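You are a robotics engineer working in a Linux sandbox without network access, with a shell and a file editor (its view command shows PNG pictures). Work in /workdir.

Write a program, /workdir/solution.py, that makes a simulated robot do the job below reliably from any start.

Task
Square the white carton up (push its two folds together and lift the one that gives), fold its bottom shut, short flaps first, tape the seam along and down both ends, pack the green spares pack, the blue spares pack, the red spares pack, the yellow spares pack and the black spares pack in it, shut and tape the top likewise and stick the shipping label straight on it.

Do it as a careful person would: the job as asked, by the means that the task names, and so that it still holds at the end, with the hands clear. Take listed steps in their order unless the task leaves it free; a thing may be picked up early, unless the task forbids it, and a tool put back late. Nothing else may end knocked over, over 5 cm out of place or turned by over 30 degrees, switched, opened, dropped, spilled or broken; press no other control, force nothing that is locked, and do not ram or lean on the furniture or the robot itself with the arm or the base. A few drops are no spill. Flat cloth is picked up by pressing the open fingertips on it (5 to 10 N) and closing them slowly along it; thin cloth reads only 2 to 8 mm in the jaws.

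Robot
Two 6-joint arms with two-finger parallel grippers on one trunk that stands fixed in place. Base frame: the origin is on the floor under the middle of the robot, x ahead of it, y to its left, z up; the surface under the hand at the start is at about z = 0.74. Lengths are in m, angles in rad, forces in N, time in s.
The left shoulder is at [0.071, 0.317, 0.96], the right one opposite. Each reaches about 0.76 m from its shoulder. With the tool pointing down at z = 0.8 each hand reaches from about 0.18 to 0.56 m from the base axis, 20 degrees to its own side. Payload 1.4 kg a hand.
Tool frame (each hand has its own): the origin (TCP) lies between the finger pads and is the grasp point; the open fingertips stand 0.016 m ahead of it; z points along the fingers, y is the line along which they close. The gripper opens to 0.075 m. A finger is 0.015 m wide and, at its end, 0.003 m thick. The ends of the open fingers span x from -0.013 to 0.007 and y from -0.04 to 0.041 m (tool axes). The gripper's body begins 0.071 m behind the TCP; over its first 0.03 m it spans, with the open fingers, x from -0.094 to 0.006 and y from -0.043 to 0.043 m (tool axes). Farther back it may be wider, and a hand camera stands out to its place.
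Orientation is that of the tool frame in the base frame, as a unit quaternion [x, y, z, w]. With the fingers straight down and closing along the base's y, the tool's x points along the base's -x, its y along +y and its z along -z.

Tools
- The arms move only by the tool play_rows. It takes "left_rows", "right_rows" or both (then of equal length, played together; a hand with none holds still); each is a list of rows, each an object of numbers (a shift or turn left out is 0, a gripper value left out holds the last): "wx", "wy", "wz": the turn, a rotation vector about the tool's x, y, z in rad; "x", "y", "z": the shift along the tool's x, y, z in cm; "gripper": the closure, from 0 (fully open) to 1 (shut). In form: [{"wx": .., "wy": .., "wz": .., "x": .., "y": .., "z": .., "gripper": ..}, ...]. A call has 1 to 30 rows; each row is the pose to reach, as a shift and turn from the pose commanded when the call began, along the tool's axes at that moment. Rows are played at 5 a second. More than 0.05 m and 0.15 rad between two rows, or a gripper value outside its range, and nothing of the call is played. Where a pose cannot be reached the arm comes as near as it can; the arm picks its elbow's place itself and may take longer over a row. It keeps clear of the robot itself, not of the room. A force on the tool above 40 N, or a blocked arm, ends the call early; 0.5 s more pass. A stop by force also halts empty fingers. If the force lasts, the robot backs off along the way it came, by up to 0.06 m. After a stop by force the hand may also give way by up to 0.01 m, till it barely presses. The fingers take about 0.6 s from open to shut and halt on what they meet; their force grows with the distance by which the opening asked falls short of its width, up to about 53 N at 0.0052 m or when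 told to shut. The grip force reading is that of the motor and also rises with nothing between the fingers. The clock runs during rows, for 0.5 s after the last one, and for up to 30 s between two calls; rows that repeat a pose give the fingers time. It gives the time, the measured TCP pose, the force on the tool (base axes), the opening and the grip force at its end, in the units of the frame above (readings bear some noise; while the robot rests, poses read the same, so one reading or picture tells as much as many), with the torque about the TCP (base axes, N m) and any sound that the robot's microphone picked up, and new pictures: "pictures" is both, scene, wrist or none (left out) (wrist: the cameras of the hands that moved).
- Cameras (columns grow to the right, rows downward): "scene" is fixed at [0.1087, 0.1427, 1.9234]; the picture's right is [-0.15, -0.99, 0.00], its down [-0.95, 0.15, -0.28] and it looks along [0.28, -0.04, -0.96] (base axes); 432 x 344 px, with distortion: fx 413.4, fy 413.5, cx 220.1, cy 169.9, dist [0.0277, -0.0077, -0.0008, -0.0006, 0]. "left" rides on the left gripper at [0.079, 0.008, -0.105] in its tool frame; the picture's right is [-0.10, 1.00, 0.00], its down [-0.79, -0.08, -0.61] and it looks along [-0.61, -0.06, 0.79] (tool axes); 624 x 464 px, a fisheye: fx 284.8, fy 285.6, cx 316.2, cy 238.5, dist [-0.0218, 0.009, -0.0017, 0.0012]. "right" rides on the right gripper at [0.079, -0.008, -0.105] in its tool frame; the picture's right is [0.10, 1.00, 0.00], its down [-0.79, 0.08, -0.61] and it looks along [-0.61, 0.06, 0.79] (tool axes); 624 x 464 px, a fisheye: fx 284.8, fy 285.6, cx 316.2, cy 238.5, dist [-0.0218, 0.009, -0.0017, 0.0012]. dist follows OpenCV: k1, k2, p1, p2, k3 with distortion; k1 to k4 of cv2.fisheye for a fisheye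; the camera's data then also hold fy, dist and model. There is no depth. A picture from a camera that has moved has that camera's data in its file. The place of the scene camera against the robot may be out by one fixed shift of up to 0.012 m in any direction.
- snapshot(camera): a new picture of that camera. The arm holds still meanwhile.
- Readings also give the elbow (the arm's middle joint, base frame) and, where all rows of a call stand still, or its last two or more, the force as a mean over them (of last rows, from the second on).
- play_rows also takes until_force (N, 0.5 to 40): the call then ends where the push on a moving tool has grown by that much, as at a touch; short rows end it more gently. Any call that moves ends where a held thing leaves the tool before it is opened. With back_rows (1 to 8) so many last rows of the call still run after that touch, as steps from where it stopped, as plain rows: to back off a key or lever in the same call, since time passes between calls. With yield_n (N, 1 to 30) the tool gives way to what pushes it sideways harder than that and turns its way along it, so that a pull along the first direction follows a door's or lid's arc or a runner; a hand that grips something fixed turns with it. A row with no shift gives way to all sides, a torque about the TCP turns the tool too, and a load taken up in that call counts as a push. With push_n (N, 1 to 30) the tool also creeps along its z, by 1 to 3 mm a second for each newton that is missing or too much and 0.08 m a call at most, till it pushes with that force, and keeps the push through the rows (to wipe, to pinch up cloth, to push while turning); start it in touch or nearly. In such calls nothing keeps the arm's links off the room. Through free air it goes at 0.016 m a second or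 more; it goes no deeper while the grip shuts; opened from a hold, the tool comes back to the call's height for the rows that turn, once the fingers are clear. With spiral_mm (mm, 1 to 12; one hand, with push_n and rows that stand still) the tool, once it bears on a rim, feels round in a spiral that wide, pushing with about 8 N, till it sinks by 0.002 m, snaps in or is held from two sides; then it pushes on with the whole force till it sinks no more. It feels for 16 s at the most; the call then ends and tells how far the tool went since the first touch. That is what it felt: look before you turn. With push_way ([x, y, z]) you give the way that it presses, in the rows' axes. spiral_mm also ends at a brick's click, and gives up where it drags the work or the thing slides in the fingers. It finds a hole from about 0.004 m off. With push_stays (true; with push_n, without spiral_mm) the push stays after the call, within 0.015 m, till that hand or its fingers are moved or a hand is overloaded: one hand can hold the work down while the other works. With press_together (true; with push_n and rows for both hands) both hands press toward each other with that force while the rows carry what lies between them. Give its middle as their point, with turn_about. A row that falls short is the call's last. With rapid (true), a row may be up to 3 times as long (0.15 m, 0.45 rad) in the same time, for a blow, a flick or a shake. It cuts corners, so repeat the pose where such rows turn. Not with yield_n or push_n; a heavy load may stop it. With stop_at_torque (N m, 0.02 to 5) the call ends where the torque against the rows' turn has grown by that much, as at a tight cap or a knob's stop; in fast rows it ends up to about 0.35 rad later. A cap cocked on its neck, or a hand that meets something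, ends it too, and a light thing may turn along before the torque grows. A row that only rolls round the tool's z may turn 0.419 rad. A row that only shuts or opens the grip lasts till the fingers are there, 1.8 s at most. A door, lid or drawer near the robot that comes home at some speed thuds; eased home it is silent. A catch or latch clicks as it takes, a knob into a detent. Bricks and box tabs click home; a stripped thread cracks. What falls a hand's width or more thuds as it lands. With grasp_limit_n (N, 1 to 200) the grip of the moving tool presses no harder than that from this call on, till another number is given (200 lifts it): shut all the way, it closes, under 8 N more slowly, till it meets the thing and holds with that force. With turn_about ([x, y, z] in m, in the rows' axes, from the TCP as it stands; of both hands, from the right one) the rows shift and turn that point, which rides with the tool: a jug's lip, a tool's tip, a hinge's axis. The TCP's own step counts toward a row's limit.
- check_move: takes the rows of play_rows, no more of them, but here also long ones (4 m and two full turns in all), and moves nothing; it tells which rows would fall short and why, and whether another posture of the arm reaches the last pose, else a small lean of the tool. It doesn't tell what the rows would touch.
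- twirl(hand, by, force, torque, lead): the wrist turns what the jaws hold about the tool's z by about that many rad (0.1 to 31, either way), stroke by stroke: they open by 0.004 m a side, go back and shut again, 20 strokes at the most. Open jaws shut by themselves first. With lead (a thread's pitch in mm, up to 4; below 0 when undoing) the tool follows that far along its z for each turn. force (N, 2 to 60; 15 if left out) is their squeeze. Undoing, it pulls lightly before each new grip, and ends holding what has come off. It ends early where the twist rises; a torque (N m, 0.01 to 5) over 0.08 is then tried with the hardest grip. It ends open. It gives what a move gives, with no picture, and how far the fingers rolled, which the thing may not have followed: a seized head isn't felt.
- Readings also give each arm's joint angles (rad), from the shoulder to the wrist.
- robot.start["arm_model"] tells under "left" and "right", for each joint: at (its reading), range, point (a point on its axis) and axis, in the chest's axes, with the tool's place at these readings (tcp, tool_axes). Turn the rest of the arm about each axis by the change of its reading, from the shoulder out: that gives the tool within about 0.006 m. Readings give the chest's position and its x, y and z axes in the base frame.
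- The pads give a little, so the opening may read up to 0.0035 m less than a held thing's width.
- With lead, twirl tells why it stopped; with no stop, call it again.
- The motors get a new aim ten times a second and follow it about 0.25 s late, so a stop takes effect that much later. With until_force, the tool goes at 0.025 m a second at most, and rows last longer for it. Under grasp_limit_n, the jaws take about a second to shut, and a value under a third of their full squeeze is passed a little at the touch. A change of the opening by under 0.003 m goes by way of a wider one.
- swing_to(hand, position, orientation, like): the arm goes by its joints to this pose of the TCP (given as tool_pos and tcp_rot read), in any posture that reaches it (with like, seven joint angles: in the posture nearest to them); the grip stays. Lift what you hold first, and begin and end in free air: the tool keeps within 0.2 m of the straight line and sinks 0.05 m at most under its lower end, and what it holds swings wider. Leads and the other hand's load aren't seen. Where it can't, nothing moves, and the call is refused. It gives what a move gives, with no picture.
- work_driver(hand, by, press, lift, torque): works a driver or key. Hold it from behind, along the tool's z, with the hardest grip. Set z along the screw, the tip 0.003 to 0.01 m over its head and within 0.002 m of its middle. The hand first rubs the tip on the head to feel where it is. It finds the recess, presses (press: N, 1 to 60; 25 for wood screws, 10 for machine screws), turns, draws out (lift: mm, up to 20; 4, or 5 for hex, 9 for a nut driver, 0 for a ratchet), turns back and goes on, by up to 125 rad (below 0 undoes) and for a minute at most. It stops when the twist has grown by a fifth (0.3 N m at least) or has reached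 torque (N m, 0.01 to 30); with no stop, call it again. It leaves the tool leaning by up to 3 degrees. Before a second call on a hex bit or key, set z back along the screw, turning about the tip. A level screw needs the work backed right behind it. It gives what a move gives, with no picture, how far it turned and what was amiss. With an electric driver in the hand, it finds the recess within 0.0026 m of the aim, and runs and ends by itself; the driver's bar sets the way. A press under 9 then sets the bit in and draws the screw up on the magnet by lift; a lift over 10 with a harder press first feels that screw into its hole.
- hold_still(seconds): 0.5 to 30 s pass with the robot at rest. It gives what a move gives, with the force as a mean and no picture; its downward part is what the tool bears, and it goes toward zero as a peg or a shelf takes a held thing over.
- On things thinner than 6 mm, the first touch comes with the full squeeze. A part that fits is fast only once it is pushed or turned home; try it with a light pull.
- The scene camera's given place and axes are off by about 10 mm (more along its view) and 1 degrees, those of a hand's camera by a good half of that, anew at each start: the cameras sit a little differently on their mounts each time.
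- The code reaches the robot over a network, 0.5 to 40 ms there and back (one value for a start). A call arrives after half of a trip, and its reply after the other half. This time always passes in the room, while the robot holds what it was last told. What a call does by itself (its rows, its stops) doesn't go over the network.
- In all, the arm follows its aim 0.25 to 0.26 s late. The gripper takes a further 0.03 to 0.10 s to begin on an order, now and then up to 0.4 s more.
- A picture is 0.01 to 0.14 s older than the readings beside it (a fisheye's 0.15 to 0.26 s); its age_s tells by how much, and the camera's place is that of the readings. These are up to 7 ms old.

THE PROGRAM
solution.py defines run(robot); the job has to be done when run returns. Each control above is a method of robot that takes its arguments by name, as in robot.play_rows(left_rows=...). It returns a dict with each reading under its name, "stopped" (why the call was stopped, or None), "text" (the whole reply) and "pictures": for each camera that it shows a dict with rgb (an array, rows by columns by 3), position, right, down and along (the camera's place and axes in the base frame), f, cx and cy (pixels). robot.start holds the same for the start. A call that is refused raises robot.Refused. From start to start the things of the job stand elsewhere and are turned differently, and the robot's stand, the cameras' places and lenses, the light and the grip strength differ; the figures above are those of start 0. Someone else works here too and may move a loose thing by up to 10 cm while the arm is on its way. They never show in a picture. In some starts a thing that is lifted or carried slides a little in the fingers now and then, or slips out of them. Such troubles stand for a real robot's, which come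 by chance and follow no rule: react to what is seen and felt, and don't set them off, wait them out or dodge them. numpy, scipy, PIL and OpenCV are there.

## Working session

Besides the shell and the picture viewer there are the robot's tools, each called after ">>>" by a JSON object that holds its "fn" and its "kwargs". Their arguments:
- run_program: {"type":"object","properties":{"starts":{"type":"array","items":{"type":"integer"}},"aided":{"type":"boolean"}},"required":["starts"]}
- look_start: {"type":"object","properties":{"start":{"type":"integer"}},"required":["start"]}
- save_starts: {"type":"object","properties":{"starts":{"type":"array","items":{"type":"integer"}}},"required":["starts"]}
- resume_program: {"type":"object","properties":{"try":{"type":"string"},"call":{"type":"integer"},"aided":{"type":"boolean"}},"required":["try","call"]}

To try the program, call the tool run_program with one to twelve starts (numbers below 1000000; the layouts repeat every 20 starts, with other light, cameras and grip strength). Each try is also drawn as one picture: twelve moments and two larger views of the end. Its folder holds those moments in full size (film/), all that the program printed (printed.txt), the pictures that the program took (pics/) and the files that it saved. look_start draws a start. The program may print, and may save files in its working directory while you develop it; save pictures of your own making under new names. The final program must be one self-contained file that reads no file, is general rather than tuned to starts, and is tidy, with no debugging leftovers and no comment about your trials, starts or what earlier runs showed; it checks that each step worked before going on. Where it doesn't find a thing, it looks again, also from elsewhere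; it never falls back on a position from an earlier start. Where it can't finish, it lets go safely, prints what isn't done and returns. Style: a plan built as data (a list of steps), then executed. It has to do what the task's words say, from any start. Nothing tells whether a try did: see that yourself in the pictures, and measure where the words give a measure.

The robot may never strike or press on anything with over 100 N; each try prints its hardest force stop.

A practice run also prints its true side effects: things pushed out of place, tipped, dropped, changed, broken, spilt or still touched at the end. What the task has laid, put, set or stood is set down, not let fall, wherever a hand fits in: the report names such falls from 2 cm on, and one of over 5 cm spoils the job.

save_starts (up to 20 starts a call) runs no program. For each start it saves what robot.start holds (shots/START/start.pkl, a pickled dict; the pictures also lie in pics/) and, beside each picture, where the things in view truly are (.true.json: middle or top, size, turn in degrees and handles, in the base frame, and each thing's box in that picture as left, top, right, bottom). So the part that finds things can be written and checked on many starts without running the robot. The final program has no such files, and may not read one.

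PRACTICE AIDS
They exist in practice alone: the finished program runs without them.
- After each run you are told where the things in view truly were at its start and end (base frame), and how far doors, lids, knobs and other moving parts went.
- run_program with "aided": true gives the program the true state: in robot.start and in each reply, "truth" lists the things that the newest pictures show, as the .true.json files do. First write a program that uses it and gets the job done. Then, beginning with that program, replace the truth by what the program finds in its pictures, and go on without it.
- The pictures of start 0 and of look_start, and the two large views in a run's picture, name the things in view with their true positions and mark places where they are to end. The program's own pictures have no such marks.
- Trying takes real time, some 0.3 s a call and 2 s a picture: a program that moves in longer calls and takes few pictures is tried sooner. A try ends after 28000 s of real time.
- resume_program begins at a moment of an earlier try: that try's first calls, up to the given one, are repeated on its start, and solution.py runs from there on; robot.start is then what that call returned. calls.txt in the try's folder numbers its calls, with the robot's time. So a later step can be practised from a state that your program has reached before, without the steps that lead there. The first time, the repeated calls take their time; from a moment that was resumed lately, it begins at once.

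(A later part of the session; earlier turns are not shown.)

```bash
cd /workdir; wc -l src/*.py; ls runs | tail -15; cat src/b_rig.py
```

```text
   105 src/a_base.py
    76 src/b_body.py
   203 src/b_rig.py
    29 src/c_cam.py
   179 src/d_see.py
    61 src/dev.py
    66 src/dev2.py
   207 src/e_world.py
   170 src/f_plan.py
   182 src/g_eyes.py
   171 src/h_poses.py
   158 src/i_layout.py
   115 src/j_job.py
   222 src/k_table.py
   291 src/l_carton.py
    52 src/m_label.py
    51 src/n_run.py
  2338 total
090_start44
090_start45
090_start46
090_start47
091_start0
092_start48
092_start49
092_start50
092_start51
092_start52
092_start53
092_start54
092_start55
092_start56
092_start59
from a_base import *

STIFFNESS = np.array([250.0, 250.0, 250.0, 12.0, 12.0, 10.0])
STICTION = rad([0.08, 0.2, 0.2, 0.45, 0.55, 0.45])
NOTHING = np.zeros((0, 4))
JAWS = 0.075


def opening(closure):
    return JAWS * (1 - closure)


def closure_for(width):
    return float(np.clip(1 - width / JAWS, 0, 1))


class Trouble(Exception):
    """A step did not come out as it should."""


class Goal:
    """A tool pose, given by where a point of the tool is to be, with the push it gives there and the closure."""

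    def __init__(self, spot, R, point=(0, 0, 0), push=(0, 0, 0), grip=None):
        self.spot, self.R, self.grip = np.array(spot, float), R, grip
        self.point, self.push = np.array(point, float), np.array(push, float)
        self.p = self.spot - R @ self.point

    def but(self, shift=(0, 0, 0), **changes):
        return Goal(**{"spot": self.spot + shift, "R": self.R, "point": self.point, "push": self.push, **changes})

    def toward(self, other, share):
        mix = lambda a, b: a + share * (b - a)
        return Goal(mix(self.p + self.R @ other.point, other.spot), self.R @ turned(share * rotvec(self.R.T @ other.R)),
                    other.point, mix(self.push, other.push), other.grip)


class Arm:
    """One arm: how its readings are off, what it carries and what it was last told."""

    def __init__(self, hand, reply):
        self.hand, self.side = hand, SIDE[hand]
        self.errors = np.zeros(15)
        self.load, self.burden = None, NOTHING
        self.drag = np.zeros(6)
        self.read(reply)
        self.told, self.astray = None, True
        self.aim = self.q
        self.goal = Goal(*self.pose())
        camera, (p, R) = reply["pictures"][hand], self.reading
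        self.eye = R.T @ (camera["position"] - p), R.T @ axes(camera["along"], camera["right"])

    def read(self, reply):
        self.reading = np.array(reply[self.hand + "_tool_pos"]), Rot.from_quat(reply[self.hand + "_tcp_rot"]).as_matrix()
        self.q = joints_for(self.hand, *self.reading)[0]
        self.width = reply[self.hand + "_gripper_width"]

    def pose(self, q=None, errors=None):
        """Where the tool truly is at these motor angles."""
        errors = self.errors if errors is None else errors
        P, R = arm_points(self.hand, (self.q if q is None else q) + errors[:6])
        return P[4] + errors[6:9], R

    def camera(self, q, errors=None):
        errors = self.errors if errors is None else errors
        p, R = self.pose(q, errors)
        return p + R @ (self.eye[0] + errors[9:12]), R @ self.eye[1] @ turned(errors[12:])

    def where(self, point=TIP):
        p, R = self.pose()
        return p + R @ point

    def motors(self, goal):
        """Motor angles for a goal, and their least margin to a limit."""
        q, spare = joints_for(self.hand, goal.p - self.errors[6:9], goal.R)
        q = q - self.errors[:6]
        return q, min(np.min(q - Q_LOW), np.min(Q_HIGH - q), spare)

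    def margin(self, goal):
        return self.motors(goal)[1]

    def strain(self, q, goal):
        """How far the joints give under the load and a goal's push."""
        torque = joint_torques(self.hand, q + self.errors[:6], goal.point, goal.push)
        if self.load:
            torque = torque + joint_torques(self.hand, q + self.errors[:6], self.load[1], UP * self.load[0])
        return torque / STIFFNESS

    def order(self, goal):
        """The pose to ask for, so that the soft joints come to rest at the goal."""
        q, margin = self.motors(goal)
        if margin < -0.06:
            raise Trouble(f"the {self.hand} hand does not reach {goal.spot.round(3)}")
        self.drag = np.clip(self.drag + 3 * (q - self.aim), -STICTION, STICTION)
        self.aim = q
        P, R = arm_points(self.hand, np.clip(q + self.strain(q, goal) + self.drag, Q_LOW - 0.01, Q_HIGH + 0.01))
        return P[4], R


def subdivided(start, steps):
    """These steps (a pose for each arm), with more in between where one is too long for a row."""
    rows = []
    for before, now in zip([start] + steps, steps):
        n = int(1 + max(max(np.linalg.norm(now[arm].p - before[arm].p) / 0.049, np.linalg.norm(rotvec(before[arm].R.T @ now[arm].R)) / 0.147) for arm in now))
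        rows += [{arm: before[arm].toward(now[arm], (i + 1) / n) for arm in now} for i in range(n)]
    return rows


class Rig:
    """Both arms, moved by goals in the base frame."""

    def __init__(self, robot):
        self.robot, self.last, self.settled = robot, robot.start, True
        self.left, self.right = self.arms = [Arm(hand, robot.start) for hand in SIDE]

    def other(self, arm):
        return self.right if arm is self.left else self.left

    def note(self, reply):
        """Take in a reply; gives the row at which card merely slid out from between the fingers, which is no trouble."""
        self.last, self.settled = reply, False
        why = reply["stopped"] or "".join(re.findall(r"the arm would meet [^;]*", reply["text"])[:1])
        for arm in self.arms:
            arm.read(reply)
            arm.astray |= bool(why) or f"{arm.hand} hand out of reach" in reply["text"]
        slip = re.search(r"(\d*) \((\w+) hand\): the held thing left", why)
        if slip and not getattr(self, slip[2]).load:
            return max(int(slip[1] or 1), 1)
        if why:
            for arm in self.arms:
                arm.told, arm.aim, arm.goal = None, arm.q, Goal(*arm.pose())
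            raise Trouble("the move was stopped: " + why)

    def regain(self, arms):
        """Rows start from the pose last commanded: where that is not known, command the one last told outright, or else the present one."""
        for arm in self.arms[::-1] * 4:
            if arm.astray and (arm.told or arm in arms):
                poses = [arm.told] * bool(arm.told) + [(arm.reading[0] + UP * 0.002, arm.reading[1])]
                arm.told, arm.astray = arm.reading, False
                for p, R in poses:
                    with suppress(self.robot.Refused):
                        self.note(self.robot.swing_to(hand=arm.hand, position=p.tolist(), orientation=Rot.from_matrix(R).as_quat().tolist()))
                        arm.told = p, R
                        break

    def between(self, arm, a, b, share, by_joints):
        goal = a.toward(b, share)
        if by_joints and share < 1:
            qa, qb = arm.motors(a)[0], arm.motors(b)[0]
            p, R = arm.pose(qa + share * (qb - qa))
            goal = Goal(p + R @ goal.point, R, goal.point, goal.push, goal.grip)
        return goal

    def move(self, goals, speed=0.15, spin=0.65, by_joints=False, rest=0, **options):
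        """Take each arm through its goals, all arms in step."""
        goals = {arm: [arm.goal] + (g if isinstance(g, list) else [g]) for arm, g in goals.items()}
        paths = {arm: [] for arm in goals}
        for k in range(1, max(map(len, goals.values()))):
            legs = {arm: (g[min(k - 1, len(g) - 1)], g[min(k, len(g) - 1)]) for arm, g in goals.items()}
            seconds = 0.2
            for arm, leg in legs.items():
                probe = [self.between(arm, *leg, share, by_joints) for share in np.linspace(0, 1, 7 if by_joints else 2)]
                for a, b in zip(probe, probe[1:]):
                    seconds = max(seconds, (len(probe) - 1) * max(np.linalg.norm(b.p - a.p) / speed, np.linalg.norm(rotvec(a.R.T @ b.R)) / spin))
            n = int(np.ceil(5 * seconds - 1e-6))
            for arm, leg in legs.items():
                paths[arm] += [self.between(arm, *leg, (i + 1) / n, by_joints) for i in range(n)]
        self.play({arm: path + path[-1:] * rest for arm, path in paths.items()}, **options)

    def play(self, paths, **options):
        """Play goals as rows."""
        self.regain(paths)
        steps = [{arm: Goal(*arm.order(goal), grip=goal.grip) for arm, goal in zip(paths, goals)} for goals in zip(*paths.values())]
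        steps = subdivided({arm: Goal(*arm.told) for arm in paths}, steps)
        while steps:
            rows = {arm.hand + "_rows": [] for arm in paths}
            count = 0
            for step in steps[:30]:
                turns = {arm: rotvec(arm.told[1].T @ step[arm].R) for arm in paths}
                if max(map(np.linalg.norm, turns.values())) > 2.6:
                    break
                count += 1
                for arm, goal in step.items():
                    values = [*(100 * arm.told[1].T @ (goal.p - arm.told[0])), *turns[arm]] + [goal.grip] * (goal.grip is not None)
                    rows[arm.hand + "_rows"].append(dict(zip(("x", "y", "z", "wx", "wy", "wz", "gripper"), map(float, values))))
            count = self.note(self.robot.play_rows(**rows, **options)) or count
            for arm, goal in steps[count - 1].items():
                arm.told = goal.p, goal.R
            self.regain(paths)
            steps = subdivided({arm: Goal(*arm.told) for arm in paths}, steps[count:])
        for arm, path in paths.items():
            arm.goal = path[-1].but()

    def wait(self, seconds):
        self.note(self.robot.hold_still(seconds=seconds))
        self.settled = True

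    def settle(self):
        if not self.settled:
            self.wait(0.5)

    def grip(self, closure, *arms, **options):
        self.play({arm: [arm.goal.but(grip=closure)] for arm in arms}, **options)
```

```bash
cd /workdir; cat src/f_plan.py
```

```text
from b_rig import *
from e_world import *
from scipy.sparse.csgraph import dijkstra

LEVER = np.array([0.45, 0.45, 0.35, 0.25, 0.2, 0.12])
ROOMY, TIGHT = 0.025, -0.008
FINGERS, PALM_END = slice(12, 32), 44


class Planner:
    """Finds poses and ways that are within reach and clear of the robot and of the things on the table."""

    def __init__(self, rig, things):
        self.rig, self.things = rig, things
        self.dice = np.random.default_rng(0)

    def outline(self, arm, q, width=None, burden=None):
        """Balls that outline an arm as the robot itself reckons it, followed by those of its hand and load as they truly are."""
        tool = np.r_[hand_balls(arm.width if width is None else width), arm.burden if burden is None else burden]
        return np.r_[arm_balls(arm.hand, q), Frame(*arm.pose(q)).balls(tool)]

    def posed(self, arm, goal=None, **shape):
        goal = goal or arm.goal
        q = arm.motors(goal)[0]
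        return np.r_[arm_balls(arm.hand, q + arm.strain(q, goal)), self.outline(arm, q, **shape)[FINGERS.start:]]

    def gauge(self, arm, touch=(), things=None, partner=None, **shape):
        """A function that gives the arm's least gap at given motor angles; fingers and load may touch the named things."""
        things = self.things if things is None else things
        hard = np.array(TRUNK + [box for name, thing in things.items() if name not in touch for box in thing.boxes()])
        soft = np.array([box for name in touch if name in things for box in things[name].boxes()])
        if partner is None:
            partner = self.posed(self.rig.other(arm))

        def gap(q):
            balls = self.outline(arm, q, **shape)
            body = np.delete(balls[:PALM_END], FINGERS, 0)[2:]
            above = balls[:, 2] - balls[:, 3] - TABLE
            least = min(box_gaps(balls[2:], hard).min(), above.min() + (ROOMY if touch else 0), above[FINGERS.stop:PALM_END].min(),
                        ball_gaps(balls[FINGERS.start:], balls[:7]).min() + 0.01)
            if len(soft):
                least = min(least, box_gaps(body, soft).min())
            return min(least, ball_gaps(balls, partner).min()) if len(partner) else least
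        return gap

    def rate(self, arm, goals, gap, beat=-1.0):
        """The least room, in metres, that these goals leave to joint limits and obstacles."""
        least, angles = ROOMY, []
        for goal in goals:
            q, margin = arm.motors(goal)
            least = min(least, 0.15 * margin)
            if least <= beat:
                return least
            angles.append(q)
        for q in angles:
            least = min(least, gap(q))
            if least <= beat:
                break
        return least

    def best(self, arm, options, goals_for, beat=-1.0, enough=ROOMY, **scene):
        """The room left by the option whose goals leave the most, and that option; earlier ones are preferred."""
        gap, choice = self.gauge(arm, **scene), None
        for option in options:
            room = self.rate(arm, goals_for(*option), gap, beat + 0.001)
            if room > beat + 0.001:
                beat, choice = room, option
                if room >= enough - 0.001:
                    break
        return beat, choice

    def choose(self, arm, what, options, goals_for, **scene):
        room, choice = self.best(arm, options, goals_for, TIGHT, **scene)
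        if choice is None:
            raise Trouble(f"the {arm.hand} hand has no room to {what}")
        return choice

    def over_table(self, arm, q):
        """How far a carried thing is inside the part of the table on which it would stay if it fell."""
        if not arm.load:
            return ROOMY
        spot = self.things["table"].frame.local(Frame(*arm.pose(q))(arm.load[1]))
        return np.min(TABLE_SIZE / 2 - np.abs(spot[:2] - TABLE_SIZE / 2)) - 0.06

    def route(self, arm, goal, **scene):
        """Goals that take the arm by its joints to a goal, round whatever is in the way."""
        clear = self.gauge(arm, width=max(arm.width, opening(goal.grip)) if goal.grip is not None else None, **scene)
        gap = lambda q: np.array([clear(q), self.over_table(arm, q)])
        ends = np.array([arm.motors(arm.goal)[0], arm.motors(goal)[0]])
        slack = np.array([gap(q) for q in ends])

        def free(q):
            wanted = slack + 4 * (room - 0.005) * np.linalg.norm((ends - q) * LEVER, axis=1, keepdims=True)
            return np.all(gap(q) > np.minimum(room, wanted.min(0)) - [0.004, 0.004 + 3 * (ROOMY - room)])

        def passable(a, b):
            steps = np.linspace(a, b, 3 + int(np.linalg.norm((b - a) * LEVER) / 0.02))[1:-1]
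            return all(map(free, steps[self.dice.permutation(len(steps))]))

        nodes, verdicts = list(ends), {}
        for count, room in ((0, ROOMY), (40, ROOMY), (80, ROOMY), (80, 0.018), (120, 0.012), (160, 0.008)):
            verdicts = {leg: True for leg in verdicts if verdicts[leg]}
            for scatter in self.dice.choice([0, 0.03, 0.03], count):
                end = (arm.goal, goal)[self.dice.integers(2)]
                shift = UP * self.dice.uniform(0, 0.2) - end.R[:, 2] * self.dice.uniform(0, 3 * scatter) + self.dice.normal(0, scatter, 3)
                q = arm.motors(end.but(shift))[0]
                q = q + self.dice.integers(2) * (self.dice.random(6) * (ends[self.dice.integers(2)] - q) + self.dice.normal(0, count / 300, 6))
                q = np.clip(q, Q_LOW + 0.08, Q_HIGH - 0.08)
                if free(q) and np.allclose(arm.motors(Goal(*arm.pose(q)))[0], q):
                    nodes.append(q)
            cost = np.linalg.norm((np.array(nodes)[:, None] - nodes) * LEVER, axis=2) + 0.02
            while True:
                for (i, j), verdict in verdicts.items():
                    cost[i, j] = cost[j, i] = cost[i, j] * verdict
                before = dijkstra(cost, indices=1, return_predecessors=True)[1]
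                if before[0] < 0:
                    break
                path = [0]
                while path[-1] != 1:
                    leg = tuple(sorted((path[-1], before[path[-1]])))
                    if leg not in verdicts:
                        verdicts[leg] = passable(nodes[leg[0]], nodes[leg[1]])
                    if not verdicts[leg]:
                        break
                    path.append(before[path[-1]])
                else:
                    return [Goal(*arm.pose(nodes[k])) for k in path[1:-1]] + [goal]
        raise Trouble(f"the {arm.hand} hand finds no clear way to {goal.spot.round(3)}")

    def go(self, goals, rest=0, speed=0.22, **scene):
        """Take the arms to their goals through free air: together if that is clear, else one after the other."""
        pace = dict(speed=speed, spin=0.72, by_joints=True, rest=rest)
        if len(goals) == 2:
            ways = {arm: self.route(arm, goal, partner=(), **scene) for arm, goal in goals.items()}
            legs = max(map(len, ways.values()))
            tracks = []
            for arm, way in ways.items():
                angles = [arm.motors(goal)[0] for goal in [arm.goal] + way + way[-1:] * (legs - len(way))]
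                tracks.append([self.outline(arm, q) for a, b in zip(angles, angles[1:]) for q in np.linspace(a, b, 16)])
            gaps = [ball_gaps(*pair).min() for pair in zip(*tracks)]
            if min(gaps) > min(ROOMY, gaps[0], gaps[-1]) - 0.002:
                return self.rig.move(ways, **pace)
            if ball_gaps(tracks[0][-1], tracks[1][0]).min() < ball_gaps(tracks[0][0], tracks[1][-1]).min():
                goals = dict(reversed(goals.items()))
        for arm, goal in goals.items():
            self.rig.move({arm: self.route(arm, goal, **scene)}, **pace)

    def viewpoint(self, arm, target, distance, slope, swing, roll=0):
        """The goal that has the hand's camera look at a target, which shows a little above the fingers."""
        x, y = (target - arm_base(arm.hand))[:2]
        sight = rz(np.arctan2(y, x) - arm.side * rad(swing)) @ ry(rad(slope)) @ axes(X, -Y) @ rz(arm.side * rad(roll))
        return Goal(target - sight[:, 2] * distance, sight @ rx(-0.25) @ arm.eye[1].T, arm.eye[0])

    def varied_views(self, arm, target, count):
        """Clear viewpoints that differ as much as may be in the joints, in an order that is short to travel."""
        gap = self.gauge(arm)
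        goals = [self.viewpoint(arm, target, *option) for option in product((0.34, 0.42), (42, 55, 70), (-30, 0, 30, 60), (-80, -40, 0, 40, 80))]
        goals = [goal for goal in goals if self.rate(arm, [goal], gap, 0.02) > 0.02]
        angles = np.array([arm.motors(goal)[0] for goal in [arm.goal] + goals]) * [1, 1, 1, 1, 1.3, 0.8]
        apart = np.linalg.norm(angles[:, None] - angles, axis=2)
        chosen, tour = [0], [0]
        while len(chosen) <= count:
            chosen.append(np.argmax(apart[chosen].min(0)))
        while len(tour) < len(set(chosen)):
            tour.append(min(set(chosen) - set(tour), key=apart[tour[-1]].__getitem__))
        return [goals[k - 1] for k in tour[1:]]


def at_rest(arm):
    return Goal([0.27, 0.33 * arm.side, 0.99], rz(-arm.side * 0.8) @ DOWN)
```

```bash
cd /workdir; cat src/h_poses.py src/i_layout.py
```

```text
from f_plan import *

CARRY_GRASPS = [Frame([0.03, 0, ROLL[2]], ry(-rad(tilt)) @ DOWN) for tilt in (0, 15, 30)]
TAPING_GRASPS = {stance: Frame([0.045, 0, ROLL[2]], ry(rad(tilt)) @ rz(np.pi) @ DOWN) for stance, tilt in (("on flaps", 10), ("upright", 0))}
FAR_TILTS = (0, 15, 30, 45)
SPRING, CREASE_TIME = 0.61, 10
TURN_FROM, TURN_TO, SLIDING = np.array([(113, 53), (203, 53), (165, 14)])
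FLOOR = 0.009
BERTHS = {"green": (0.035, 0.035, 0, 12), "blue": (0.035, -0.06, 0, 12), "red": (-0.024, -0.053, 0, 0),
          "yellow": (-0.024, 0.023, 0, 0), "black": (-0.024, 0.008, PACKS["yellow"][2], 0)}
SPARE_BERTHS = [(x, y, 0, lean) for x, lean in ((0.035, 12), (-0.024, 0), (0.015, 6), (-0.005, 0)) for y in np.arange(-0.06, 0.061, 0.015)]
LABEL_SPOT, LABEL_PINCH, LABEL_TILT = -0.042, -0.041, 27

# The way of the fingertips that hold the label: along it and over it, from where they are when it lies flat.
LABEL_PEEL = [(-0.016, 0.005), (-0.046, 0.015), (-0.056, 0.05), (-0.04, 0.13)]
LABEL_LAY = [(0.021, 0.12), (0.021, 0.075), (0.016, 0.05), (0.006, 0.025), (0, 0.006)]
DANGLING_LABEL = np.array([[x, y, z] for x, z in ((0.03, -0.02), (0.055, -0.045), (0.07, -0.07)) for y in (-0.025, 0.025)])

# The roller's way: along the seam, height over the top, the gun's lean, push along the seam, push down.
TAPE_START = [(-0.17, -0.056, 10, 0, 0)]
TAPE_STICK = [(-0.14, -0.056, 15, 0, 0), (-0.136, -0.056, 15, 7, 0)]
TAPE_UP = [(-0.136, -0.011, 15, 7, 0), (-0.136, -0.008, 15, 1, 0), (-0.136, 0.002, 15, 1, 0), (-0.128, 0.016, 15, 0, 0), (-0.116, 0.017, 15, 0, 0),
           (-0.116, 0.014, 15, 0, 7), (-0.06, 0.014, 15, 0, 7), (0, 0.014, 25, 0, 6.5), (0.03, 0.014, 32, 0, 6.5)]
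TAPE_ON = [(0.06, 0.014, 0, 1, 7), (0.085, 0.014, -62, 1.5, 6)]
TAPE_DOWN = [(0.11, 0.014, -62, 2.5, 6), (0.114, 0.022, -60, 0, 0), (0.142, 0.018, -56, 0, 0), (0.146, -0.012, -54, 0, 0),
             (0.136, -0.012, -54, -7, 0), (0.136, -0.02, -54, -7, 2), (0.136, -0.058, -54, -7, 2)]
TAPE_EASE = [(0.143, -0.058, -54, 0, 0)]
TAPE_CUT = [(0.16, -0.058, -30, 0, 0), (0.24, -0.04, -16, 0, 0)]


def aimed(frame, spot, R, point=TIP, push=(0, 0, 0), grip=None):
    return Goal(frame(spot), frame.R @ R, point, frame.R @ push, grip)


def inward(arm, pitch, lean, camera):
    """Tool axes: the fingers pitched forward from straight up, then leaned toward the other arm, the camera inside (1) or outside (-1)."""
    way, across = ry(rad(pitch))[:, 2], -Y * arm.side
    c, s = np.cos(rad(lean)), np.sin(rad(lean))
    return axes(way * c + across * s, camera * (across * c - way * s))


def outward(arm, spot, tilt, lean=0, roll=0):
    """Tool axes: the fingers down, tilted away from the shoulder, leaned sideways and rolled."""
    x, y, _ = spot - arm_base(arm.hand)
    return rz(np.arctan2(y, x)) @ ry(-rad(tilt)) @ rx(rad(lean)) @ DOWN @ rz(rad(roll))


def holding(frame, grasp, up=0.0, grip=None):
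    return Goal(frame(grasp.p) + UP * up, frame.R @ grasp.R, grip=grip)


def pack_grasps(pack, tilts=(0, 8, -8, 15, -15, 22, -22)):
    """Grasps by a pack's top, the more central and upright ones first."""
    length, _, height = pack.size
    ways = sorted(product((0, 0.2, -0.2, 0.36, -0.36), tilts, (0, np.pi)), key=lambda way: abs(way[0]) + abs(way[1]) / 60)
    return [Frame([share * length, 0, height - 0.003], rz(turn) @ ry(rad(tilt)) @ DOWN) for share, tilt, turn in ways]


def stowing(carton, pack, berth, grasp):
    """From over the open flaps down to a pack's berth, where those by the far wall lean a little toward the robot."""
    x, y, z, lean = berth
    low = FLOOR + z + pack.width / 2 * np.sin(rad(lean))
    return [holding(carton.frame.then([x, y, height], ry(-rad(angle)) @ rz(-np.pi / 2)), grasp)
            for height, angle in ((0.22, 14), (0.13, lean), (0.07, lean), (low, lean))]


def beside_fold(side, lean, slew, tilt):
    """Tool axes: the fingers down, leaned toward the carton, slewed, and tilted away from the robot."""
    return rz(side * rad(slew)) @ rx(-side * rad(lean)) @ ry(-rad(tilt)) @ DOWN


def backing(frame, slant, out=0.0, up=0.0, style=(0, 0), **more):
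    """The lower edge of the left fingertips against the fold that stays on the table."""
    return aimed(frame, [0, 0.124 + out, up], beside_fold(1, np.interp(slant, [40, 95], [35, 48]), *style), TIP + Y * 0.003, **more)


def lifted_fold(slant):
    return np.array([0, -0.12 - 0.17 * np.cos(rad(slant)), 0.004 + 0.17 * np.sin(rad(slant))])


def prying(frame, slant, out=0.0, up=0.0, style=(0, 0), **more):
    """The back of a right finger against the fold that gives; not leaned at first, so that it bears on the upper layer."""
    lean = np.interp(slant, [8, 65], [0, 20])
    return aimed(frame, lifted_fold(slant) + [-0.005, -out, up], beside_fold(-1, lean, *style), [0.005, 0.0045, 0.009 - lean / 5000], **more)


def bending(frame, slant, out=0.0, up=0.0, style=(0, 0), **more):
    """The right fingers, a little apart, round the lifted fold."""
    return aimed(frame, lifted_fold(slant) + [0, -out, up], beside_fold(-1, min(45, 88 - slant / 2), *style), [0, -0.002, 0.008], **more)


def clamping(arm, middle, slope, out=0.0, force=0.0, grip=None):
    """Spread fingertips against the middle of an end wall; for lifting they lean far enough for their pads to bear."""
    return aimed(middle, Y * arm.side * (HALF_LENGTH + 0.005 + out), inward(arm, *slope, 1), push=-Y * arm.side * force, grip=grip)


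def hoisting(arm, carton, up=0.0, **more):
    """The fingers either side of the hand's own short flap, which stands up."""
    return aimed(carton.top.then(Y * arm.side * HALF_LENGTH, carton.skew), UP * (0.064 + up), ry(rad(143)), (0, 0, 0), **more)


def on_flap(name, angle, radius, off=0.0):
    """A point on the outside of an upper flap that is bent in by an angle, and that side's normal, in the axes of the top."""
    way, c, s = FLAP_WAYS[name], np.cos(rad(angle)), np.sin(rad(angle))
    normal = way * c + UP * s
    return way * [HALF_WIDTH, HALF_LENGTH, 0] + UP * SHORT_HINGE * abs(way[1]) + (UP * c - way * s) * radius + normal * off, normal


def folding(arm, top, angle, off=0.0, force=0.0, grip=None):
    """Shut fingertips on the hand's own short flap."""
    spot, normal = on_flap(arm.hand, angle, 0.06, 0.004 + off)
    R = inward(arm, np.interp(angle, [0, 70], [150, 175]), np.interp(angle, [0, 120], [52, 32]), -1)
    return aimed(top, spot, R, push=-normal * force, grip=grip)


def sinking(arm, top, up=0.0, across=-0.036, force=0.0, grip=None):
    """The slanting edges of the right fingers level across both short flaps, clear of the sweep of the far flap."""
    return aimed(top, [across, 0.055, SHORT_HINGE - 0.004 + up], inward(arm, 180, 42, 1), push=-UP * force, grip=grip)


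def pinching(arm, top, flap, style, angle, out=0.0, off=0.0, **more):
    """The left fingers round the end of a long flap."""
    R = inward(arm, 180 - FLAP_WAYS[flap][0] * angle, *style)
    return aimed(top, on_flap(flap, angle, 0.064, off)[0] + Y * (0.11 + out), R, (0, 0, 0), **more)


def creasing(arm, top, flap, angle, off=0.0, force=0.0, grip=None):
    """The shut right fingertips on a long flap."""
    return aimed(top, on_flap(flap, angle, 0.064, SKIN + off)[0] - Y * 0.07, inward(arm, 165, 18, 1), push=-UP * force, grip=grip)


def straddling(arm, top, up=0.0, force=0.0, out=0.0, grip=None):
    """The open left fingers on both long flaps, either side of the seam."""
    return aimed(top, [0, 0.085 + out, SKIN + up], inward(arm, np.interp(up, [0.02, 0.07], [180, 168]), 22, -1), push=-UP * force, grip=grip)


def dabbing(arm, spot, style, up=0.0, force=0.0, grip=None):
    """Shut fingertips on a level face."""
    return Goal(spot + UP * up, outward(arm, spot, *style), TIP, -UP * force, grip)


def taping(carton, way):
    grasp = TAPING_GRASPS[carton.stance]
    return [aimed(carton.top, [0, y, z], axes(-X, rx(rad(lean)) @ -UP) @ grasp.R, grasp.local(ROLLER), [0, along, -down]) for y, z, lean, along, down in way]


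def label_place(top):
    return top.then([LABEL_SPOT, 0, SKIN], rz(np.pi / 2))


def label_pressing(arm, top, along, up=0.0, force=0.0):
    """The left fingertips, spread across the label on the carton."""
    return aimed(label_place(top), [along, 0, up], rz(-np.pi / 2) @ inward(arm, 180, 10, -1), push=-UP * force, grip=closure_for(0.045))


def offered_label(feeder):
    return feeder.frame.then(UP * FEEDER_TOP)


def label_holding(frame, way, tilt, slew, camera, gap=0.0):
    """The right fingertips, this far apart, with the lower one under the near end of a label that lies in this frame."""
    R = ry(rad(tilt)) @ rz(rad(slew)) @ axes(X, -Y * camera)
    return [aimed(frame, [LABEL_PINCH + along, 0, up], R, TIP + Y * camera * gap / 2, grip=closure_for(gap)) for along, up in way]


def label_pinching(frame, tilt, *hold):
    """In under the label's free end, up to it, and shut on it."""
    depth = 0.006 + 0.016 * np.tan(rad(tilt))
    gaps = np.linspace((depth + 0.012) / np.cos(rad(tilt)), 0, 6)
    return (label_holding(frame, [(-0.036, -depth), (0, -depth)], tilt, *hold, gaps[0])
            + [label_holding(frame, [(0, 0)], tilt, *hold, gap)[0] for gap in gaps])
from h_poses import *


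class Knack:
    """A piece of hand work on the carton: keys(arm, carton, *style) gives its telling goals in one of its styles.

    raised names the flaps that stand up meanwhile, and beside(carton) gives the goals of the tape gun meanwhile. The first
    style that leaves enough room is used.
    """

    def __init__(self, hand, what, keys, styles=((),), width=0.0, raised=(), burden=NOTHING, beside=lambda carton: [],
                 touch=("carton",), enough=ROOMY):
        self.hand, self.what, self.keys, self.styles, self.raised, self.beside = hand, what, keys, list(styles), raised, beside
        self.shape, self.touch, self.enough = dict(width=width, burden=burden), touch, enough


def clamp_knacks(slope):
    keys = lambda arm, carton: [clamping(arm, carton.middle, slope, out) for out in (0, 0.03)]
    return [Knack(hand, "clamp the carton", keys, width=0.06) for hand in SIDE]


def pinch_knack(flap, styles, **more):
    keys = lambda arm, carton, *style: [pinching(arm, carton.top, flap, style, *key) for key in ((0, 0), (65, 0), (81, 0), (81, 0.05), (0, 0.07))]
    return Knack("left", f"pinch the {flap} flap", keys, styles, 0.01, **more)


def tape_knack(stance):
    """Running the tape gun, with an allowance for the way the carton creeps while its flaps are folded."""
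    def keys(arm, carton):
        crept = Carton(carton.frame.then(Y * 0.012), stance)
        return taping(crept, TAPE_DOWN[2:4] + TAPE_EASE + TAPE_CUT) + taping(carton, TAPE_START + TAPE_UP[3::5] + TAPE_ON)

    return Knack("right", "run the tape gun", keys, width=0.022, burden=TAPING_GRASPS[stance].inverse().balls(make_gun().balls()))


def stow_knack(pack, berth):
    return Knack("left", "stow a pack", lambda arm, carton, grasp: stowing(carton, pack, berth, grasp)[::-1], zip(pack_grasps(pack)),
                 pack.width + 0.008, tuple(FLAP_WAYS))


def label_knack(feeder):
    def keys(arm, carton, tilt, *hold):
        return (label_pinching(offered_label(feeder), tilt, *hold)[:2] + label_holding(offered_label(feeder), LABEL_PEEL, tilt, *hold)
                + label_holding(label_place(carton.top), [LABEL_LAY[0], LABEL_LAY[-1], (-0.04, 0.012)], LABEL_TILT, *hold))

    styles = [(tilt, slew, camera) for tilt in (25, 35, 45, 55) for slew in sorted(range(-75, 16, 15), key=abs) for camera in (1, -1) if camera * slew >= -45]
    return Knack("right", "handle the label", keys, styles, 0.02, touch=("carton", "feeder"), enough=0.012)


DAB_STYLES = sorted(product((0, 15, 30), (0, 20, -20, 35, -35), (0, -90, 90)), key=lambda style: np.abs(style) @ [1, 1, 0.3])
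FOLD_STYLES = [(0, 0), (10, 0), (-10, 0), (0, 12), (20, 0), (-20, 0), (10, 12), (0, 24), (10, 24), (-30, 0), (20, 32)]
BACK = Knack("left", "back the carton", lambda arm, carton, *style: [backing(carton.frame, *key, style) for key in ((0, 0.01, 0.05), (0, 0.01, 0), (65, 0, 0))],
             FOLD_STYLES)
PRY = Knack("right", "pry the carton", lambda arm, carton, *style: [prying(carton.frame, *key, style) for key in ((2, 0.015, 0.05), (2, 0.015, 0), (75, 0, 0))],
            FOLD_STYLES)
LIFT_FOLD = Knack("right", "lift the fold", lambda arm, carton, *style: [bending(carton.frame, *key, style) for key in ((20, 0.03, 0.03), (20, 0, 0), (65, 0, 0))],
                  FOLD_STYLES, 0.045)
SQUARE = [Knack("left", "back the carton", lambda arm, carton: [backing(carton.frame, 95, out, out) for out in (0, 0.04)]),
          Knack("right", "bend the carton", lambda arm, carton: [bending(carton.frame, 65, 0.06, 0.04), bending(carton.frame, 129)], width=0.02)]
HOIST = [Knack(hand, "lift the carton", lambda arm, carton: [hoisting(arm, carton, up) for up in (0, 0.055)], width=0.05) for hand in SIDE]
FOLD = [Knack(hand, "fold a short flap", lambda arm, carton: [folding(arm, carton.top, *key) for key in ((0, 0.035), (60,), (124,))],
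              raised=("far", "near")) for hand in SIDE]
SINK = Knack("right", "hold the short flaps", lambda arm, carton: [sinking(arm, carton.top, *key) for key in ((0.04,), (0.085,), (0.11, -0.01))], width=0.025)
PINCH = {"far": pinch_knack("far", [(55, 1), (50, 1)], raised=["near"], enough=0.01),
         "near": pinch_knack("near", product((80, 90, 70, 100), (-1, 1)))}
CREASE = Knack("right", "crease the flaps", lambda arm, carton: [creasing(arm, carton.top, flap, 85, off) for flap in PINCH for off in (0, 0.065)])
STRADDLE = Knack("left", "hold the seam", lambda arm, carton: [straddling(arm, carton.top, up) for up in (0, 0.06)], width=JAWS)
TAPE = {stance: tape_knack(stance) for stance in TAPING_GRASPS}
ANCHOR = Knack("left", "hold the carton down", lambda arm, carton, spot, style: [dabbing(arm, carton.top(spot), style, up) for up in (-0.014, 0.03)],
               product([(x, y, SKIN) for x in (-0.06, -0.03) for y in (0.02, -0.01, 0.05, -0.04)], product((25, 32, 18, 39), (0, 10, 20, -10), (0, -50, -100))),
               beside=lambda carton: taping(carton, TAPE_ON[-1:] + TAPE_DOWN[::2]))
PRESS = Knack("left", "press the label", lambda arm, carton: [label_pressing(arm, carton.top, along, 0.03) for along in (0.045, -0.045)], width=0.045)
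SEAL = [PINCH["near"], PINCH["far"], STRADDLE, CREASE, SINK, *FOLD, ANCHOR]
STOW = [stow_knack(make_pack(colour), berth) for colour, berth in BERTHS.items()]

# Where the carton is worked on: its stance there, the work, and the places (x, y, yaw) to choose from.
STATIONS = {
    "square": ("tube", SQUARE + clamp_knacks(TURN_FROM), ((0.42, 0.4, 0.44, 0.38), (0.04, 0, 0.08), (0,))),
    "turn": ("on flaps", clamp_knacks(TURN_TO) + HOIST, ((0.42, 0.4, 0.44), (0, 0.04), (0,))),
    "bottom": ("on flaps", [TAPE["on flaps"]] + SEAL + clamp_knacks(TURN_FROM) + HOIST, ((0.45, 0.43, 0.47, 0.41), (-0.06, -0.08, -0.04, -0.1, -0.02), (4, 0, 10))),
    "pack": ("upright", clamp_knacks(TURN_TO) + HOIST + STOW, ((0.42, 0.4, 0.44), (0.04, 0, 0.08), (0,))),
    "top": ("upright", [TAPE["upright"]] + SEAL + clamp_knacks(SLIDING) + HOIST, ((0.47, 0.45, 0.49, 0.43), (-0.08, -0.06, -0.1, -0.04, -0.01), (4, 0, 10, -6))),
    "label": ("upright", clamp_knacks(SLIDING) + [PRESS], ((0.42, 0.39, 0.45, 0.36, 0.48), (0, 0.04, 0.08, 0.12, 0.16), (0,))),
}


class Layout:
    """Chooses where and in what style the work is done, and keeps the room for it free."""

    def __init__(self, planner):
        self.planner, self.rig, self.things = planner, planner.rig, planner.things
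        self.stations, self.reserved = {}, NOTHING

    def fixtures(self):
        return {name: self.things[name] for name in ("table", "sheet", "feeder")}

    def try_knack(self, knack, carton, things, beat=-1.0):
        """The room that a knack has at a carton, its best style, and balls that outline the arm at it."""
        arm, shut = getattr(self.rig, knack.hand), Carton(carton.frame, carton.stance, shut=90)
        shut.flaps.update(dict.fromkeys(knack.raised, 0))
        shut.hollow = len(knack.raised) == 4
        partner = np.vstack([NOTHING] + [self.planner.posed(self.rig.right, goal, **TAPE[carton.stance].shape) for goal in knack.beside(carton)])
        keys = lambda *style: knack.keys(arm, carton, *style)
        room, style = self.planner.best(arm, knack.styles, keys, beat, knack.enough, touch=knack.touch, things={**things, "carton": shut},
                                        partner=partner, **knack.shape)
        return room, style, [] if style is None else [self.planner.posed(arm, goal, **knack.shape) for goal in keys(*style)]

    def style(self, knack, carton=None):
        style = self.try_knack(knack, carton or self.things["carton"], self.things, TIGHT)[1]
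        if style is None:
            raise Trouble(f"the {knack.hand} hand has no room to {knack.what}")
        return style

    def choose_station(self, name, gun, more_knacks=()):
        """Choose the place that leaves a station's work the most room; gives balls that outline that work."""
        stance, knacks, choices = STATIONS[name]
        fixed, least, needed = self.fixtures(), 0.1 ** 2, None
        for x, y, yaw in product(*choices):
            carton = Carton(standing(x, y, rad(yaw)), stance)
            balls = [carton.frame.balls(carton.balls())]
            lack = min(box_gaps(balls[0], [box for thing in (*fixed.values(), *gun.values()) for box in thing.boxes()]).min() - ROOMY, 0) ** 2
            for knack in (*knacks, *more_knacks):
                if lack < least:
                    things = fixed if knack in (*TAPE.values(), *more_knacks) else {**fixed, **gun}
                    room, _, outlines = self.try_knack(knack, carton, things, knack.enough - np.sqrt(least - lack) - 0.001)
                    lack, balls = lack + max(knack.enough - room, 0) ** 2, balls + outlines * (knack not in TAPE.values())
            if lack < least:
                least, self.stations[name], needed = lack - 1e-5, carton, np.vstack(balls)
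        if needed is None:
            raise Trouble("the table has no room for the work")
        return needed

    def choose_stations(self, **gun):
        """Choose all stations but the last, clear of the tape gun if that is to stay where it lies."""
        flat = self.things["carton"]
        needed = [balls for knack in (BACK, PRY, LIFT_FOLD) for balls in self.try_knack(knack, flat, self.fixtures())[2]]
        before = flat.frame
        for name in list(STATIONS)[:-1]:
            needed.append(self.choose_station(name, gun))
            carton = self.stations[name]
            needed += [before.toward(carton.frame, share).balls(carton.balls()) for share in (0, 0.33, 0.67)]
            before = carton.frame
        needed = np.vstack(needed)
        self.reserved = needed[needed[:, 2] - needed[:, 3] < TABLE + 0.1]

    def spare(self, thing):
        """How far a thing is from the room that the work needs."""
        return box_gaps(self.reserved, thing.boxes()).min()

    def free_places(self, name, xs, ys, yaws, apart, spare):
        """Places on the table where a thing is clear of the others and of the work, the nearest first."""
        thing, table = self.things[name], self.things["table"].frame
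        others, balls = [box for other in self.things if other != name for box in self.things[other].boxes()], thing.balls()
        for x, y, yaw in sorted(product(xs, ys, yaws), key=lambda place: np.hypot(*(thing.frame.p[:2] - place[:2]))):
            frame = standing(x, y, rad(yaw))
            on_table = np.abs(table.local(frame(np.vstack(thing.solids[-3:])))[:, :2] - TABLE_SIZE / 2) < TABLE_SIZE / 2 - 0.02
            if on_table.all() and box_gaps(frame.balls(balls), others).min() > apart and self.spare(thing.moved(frame)) > spare:
                yield frame
```

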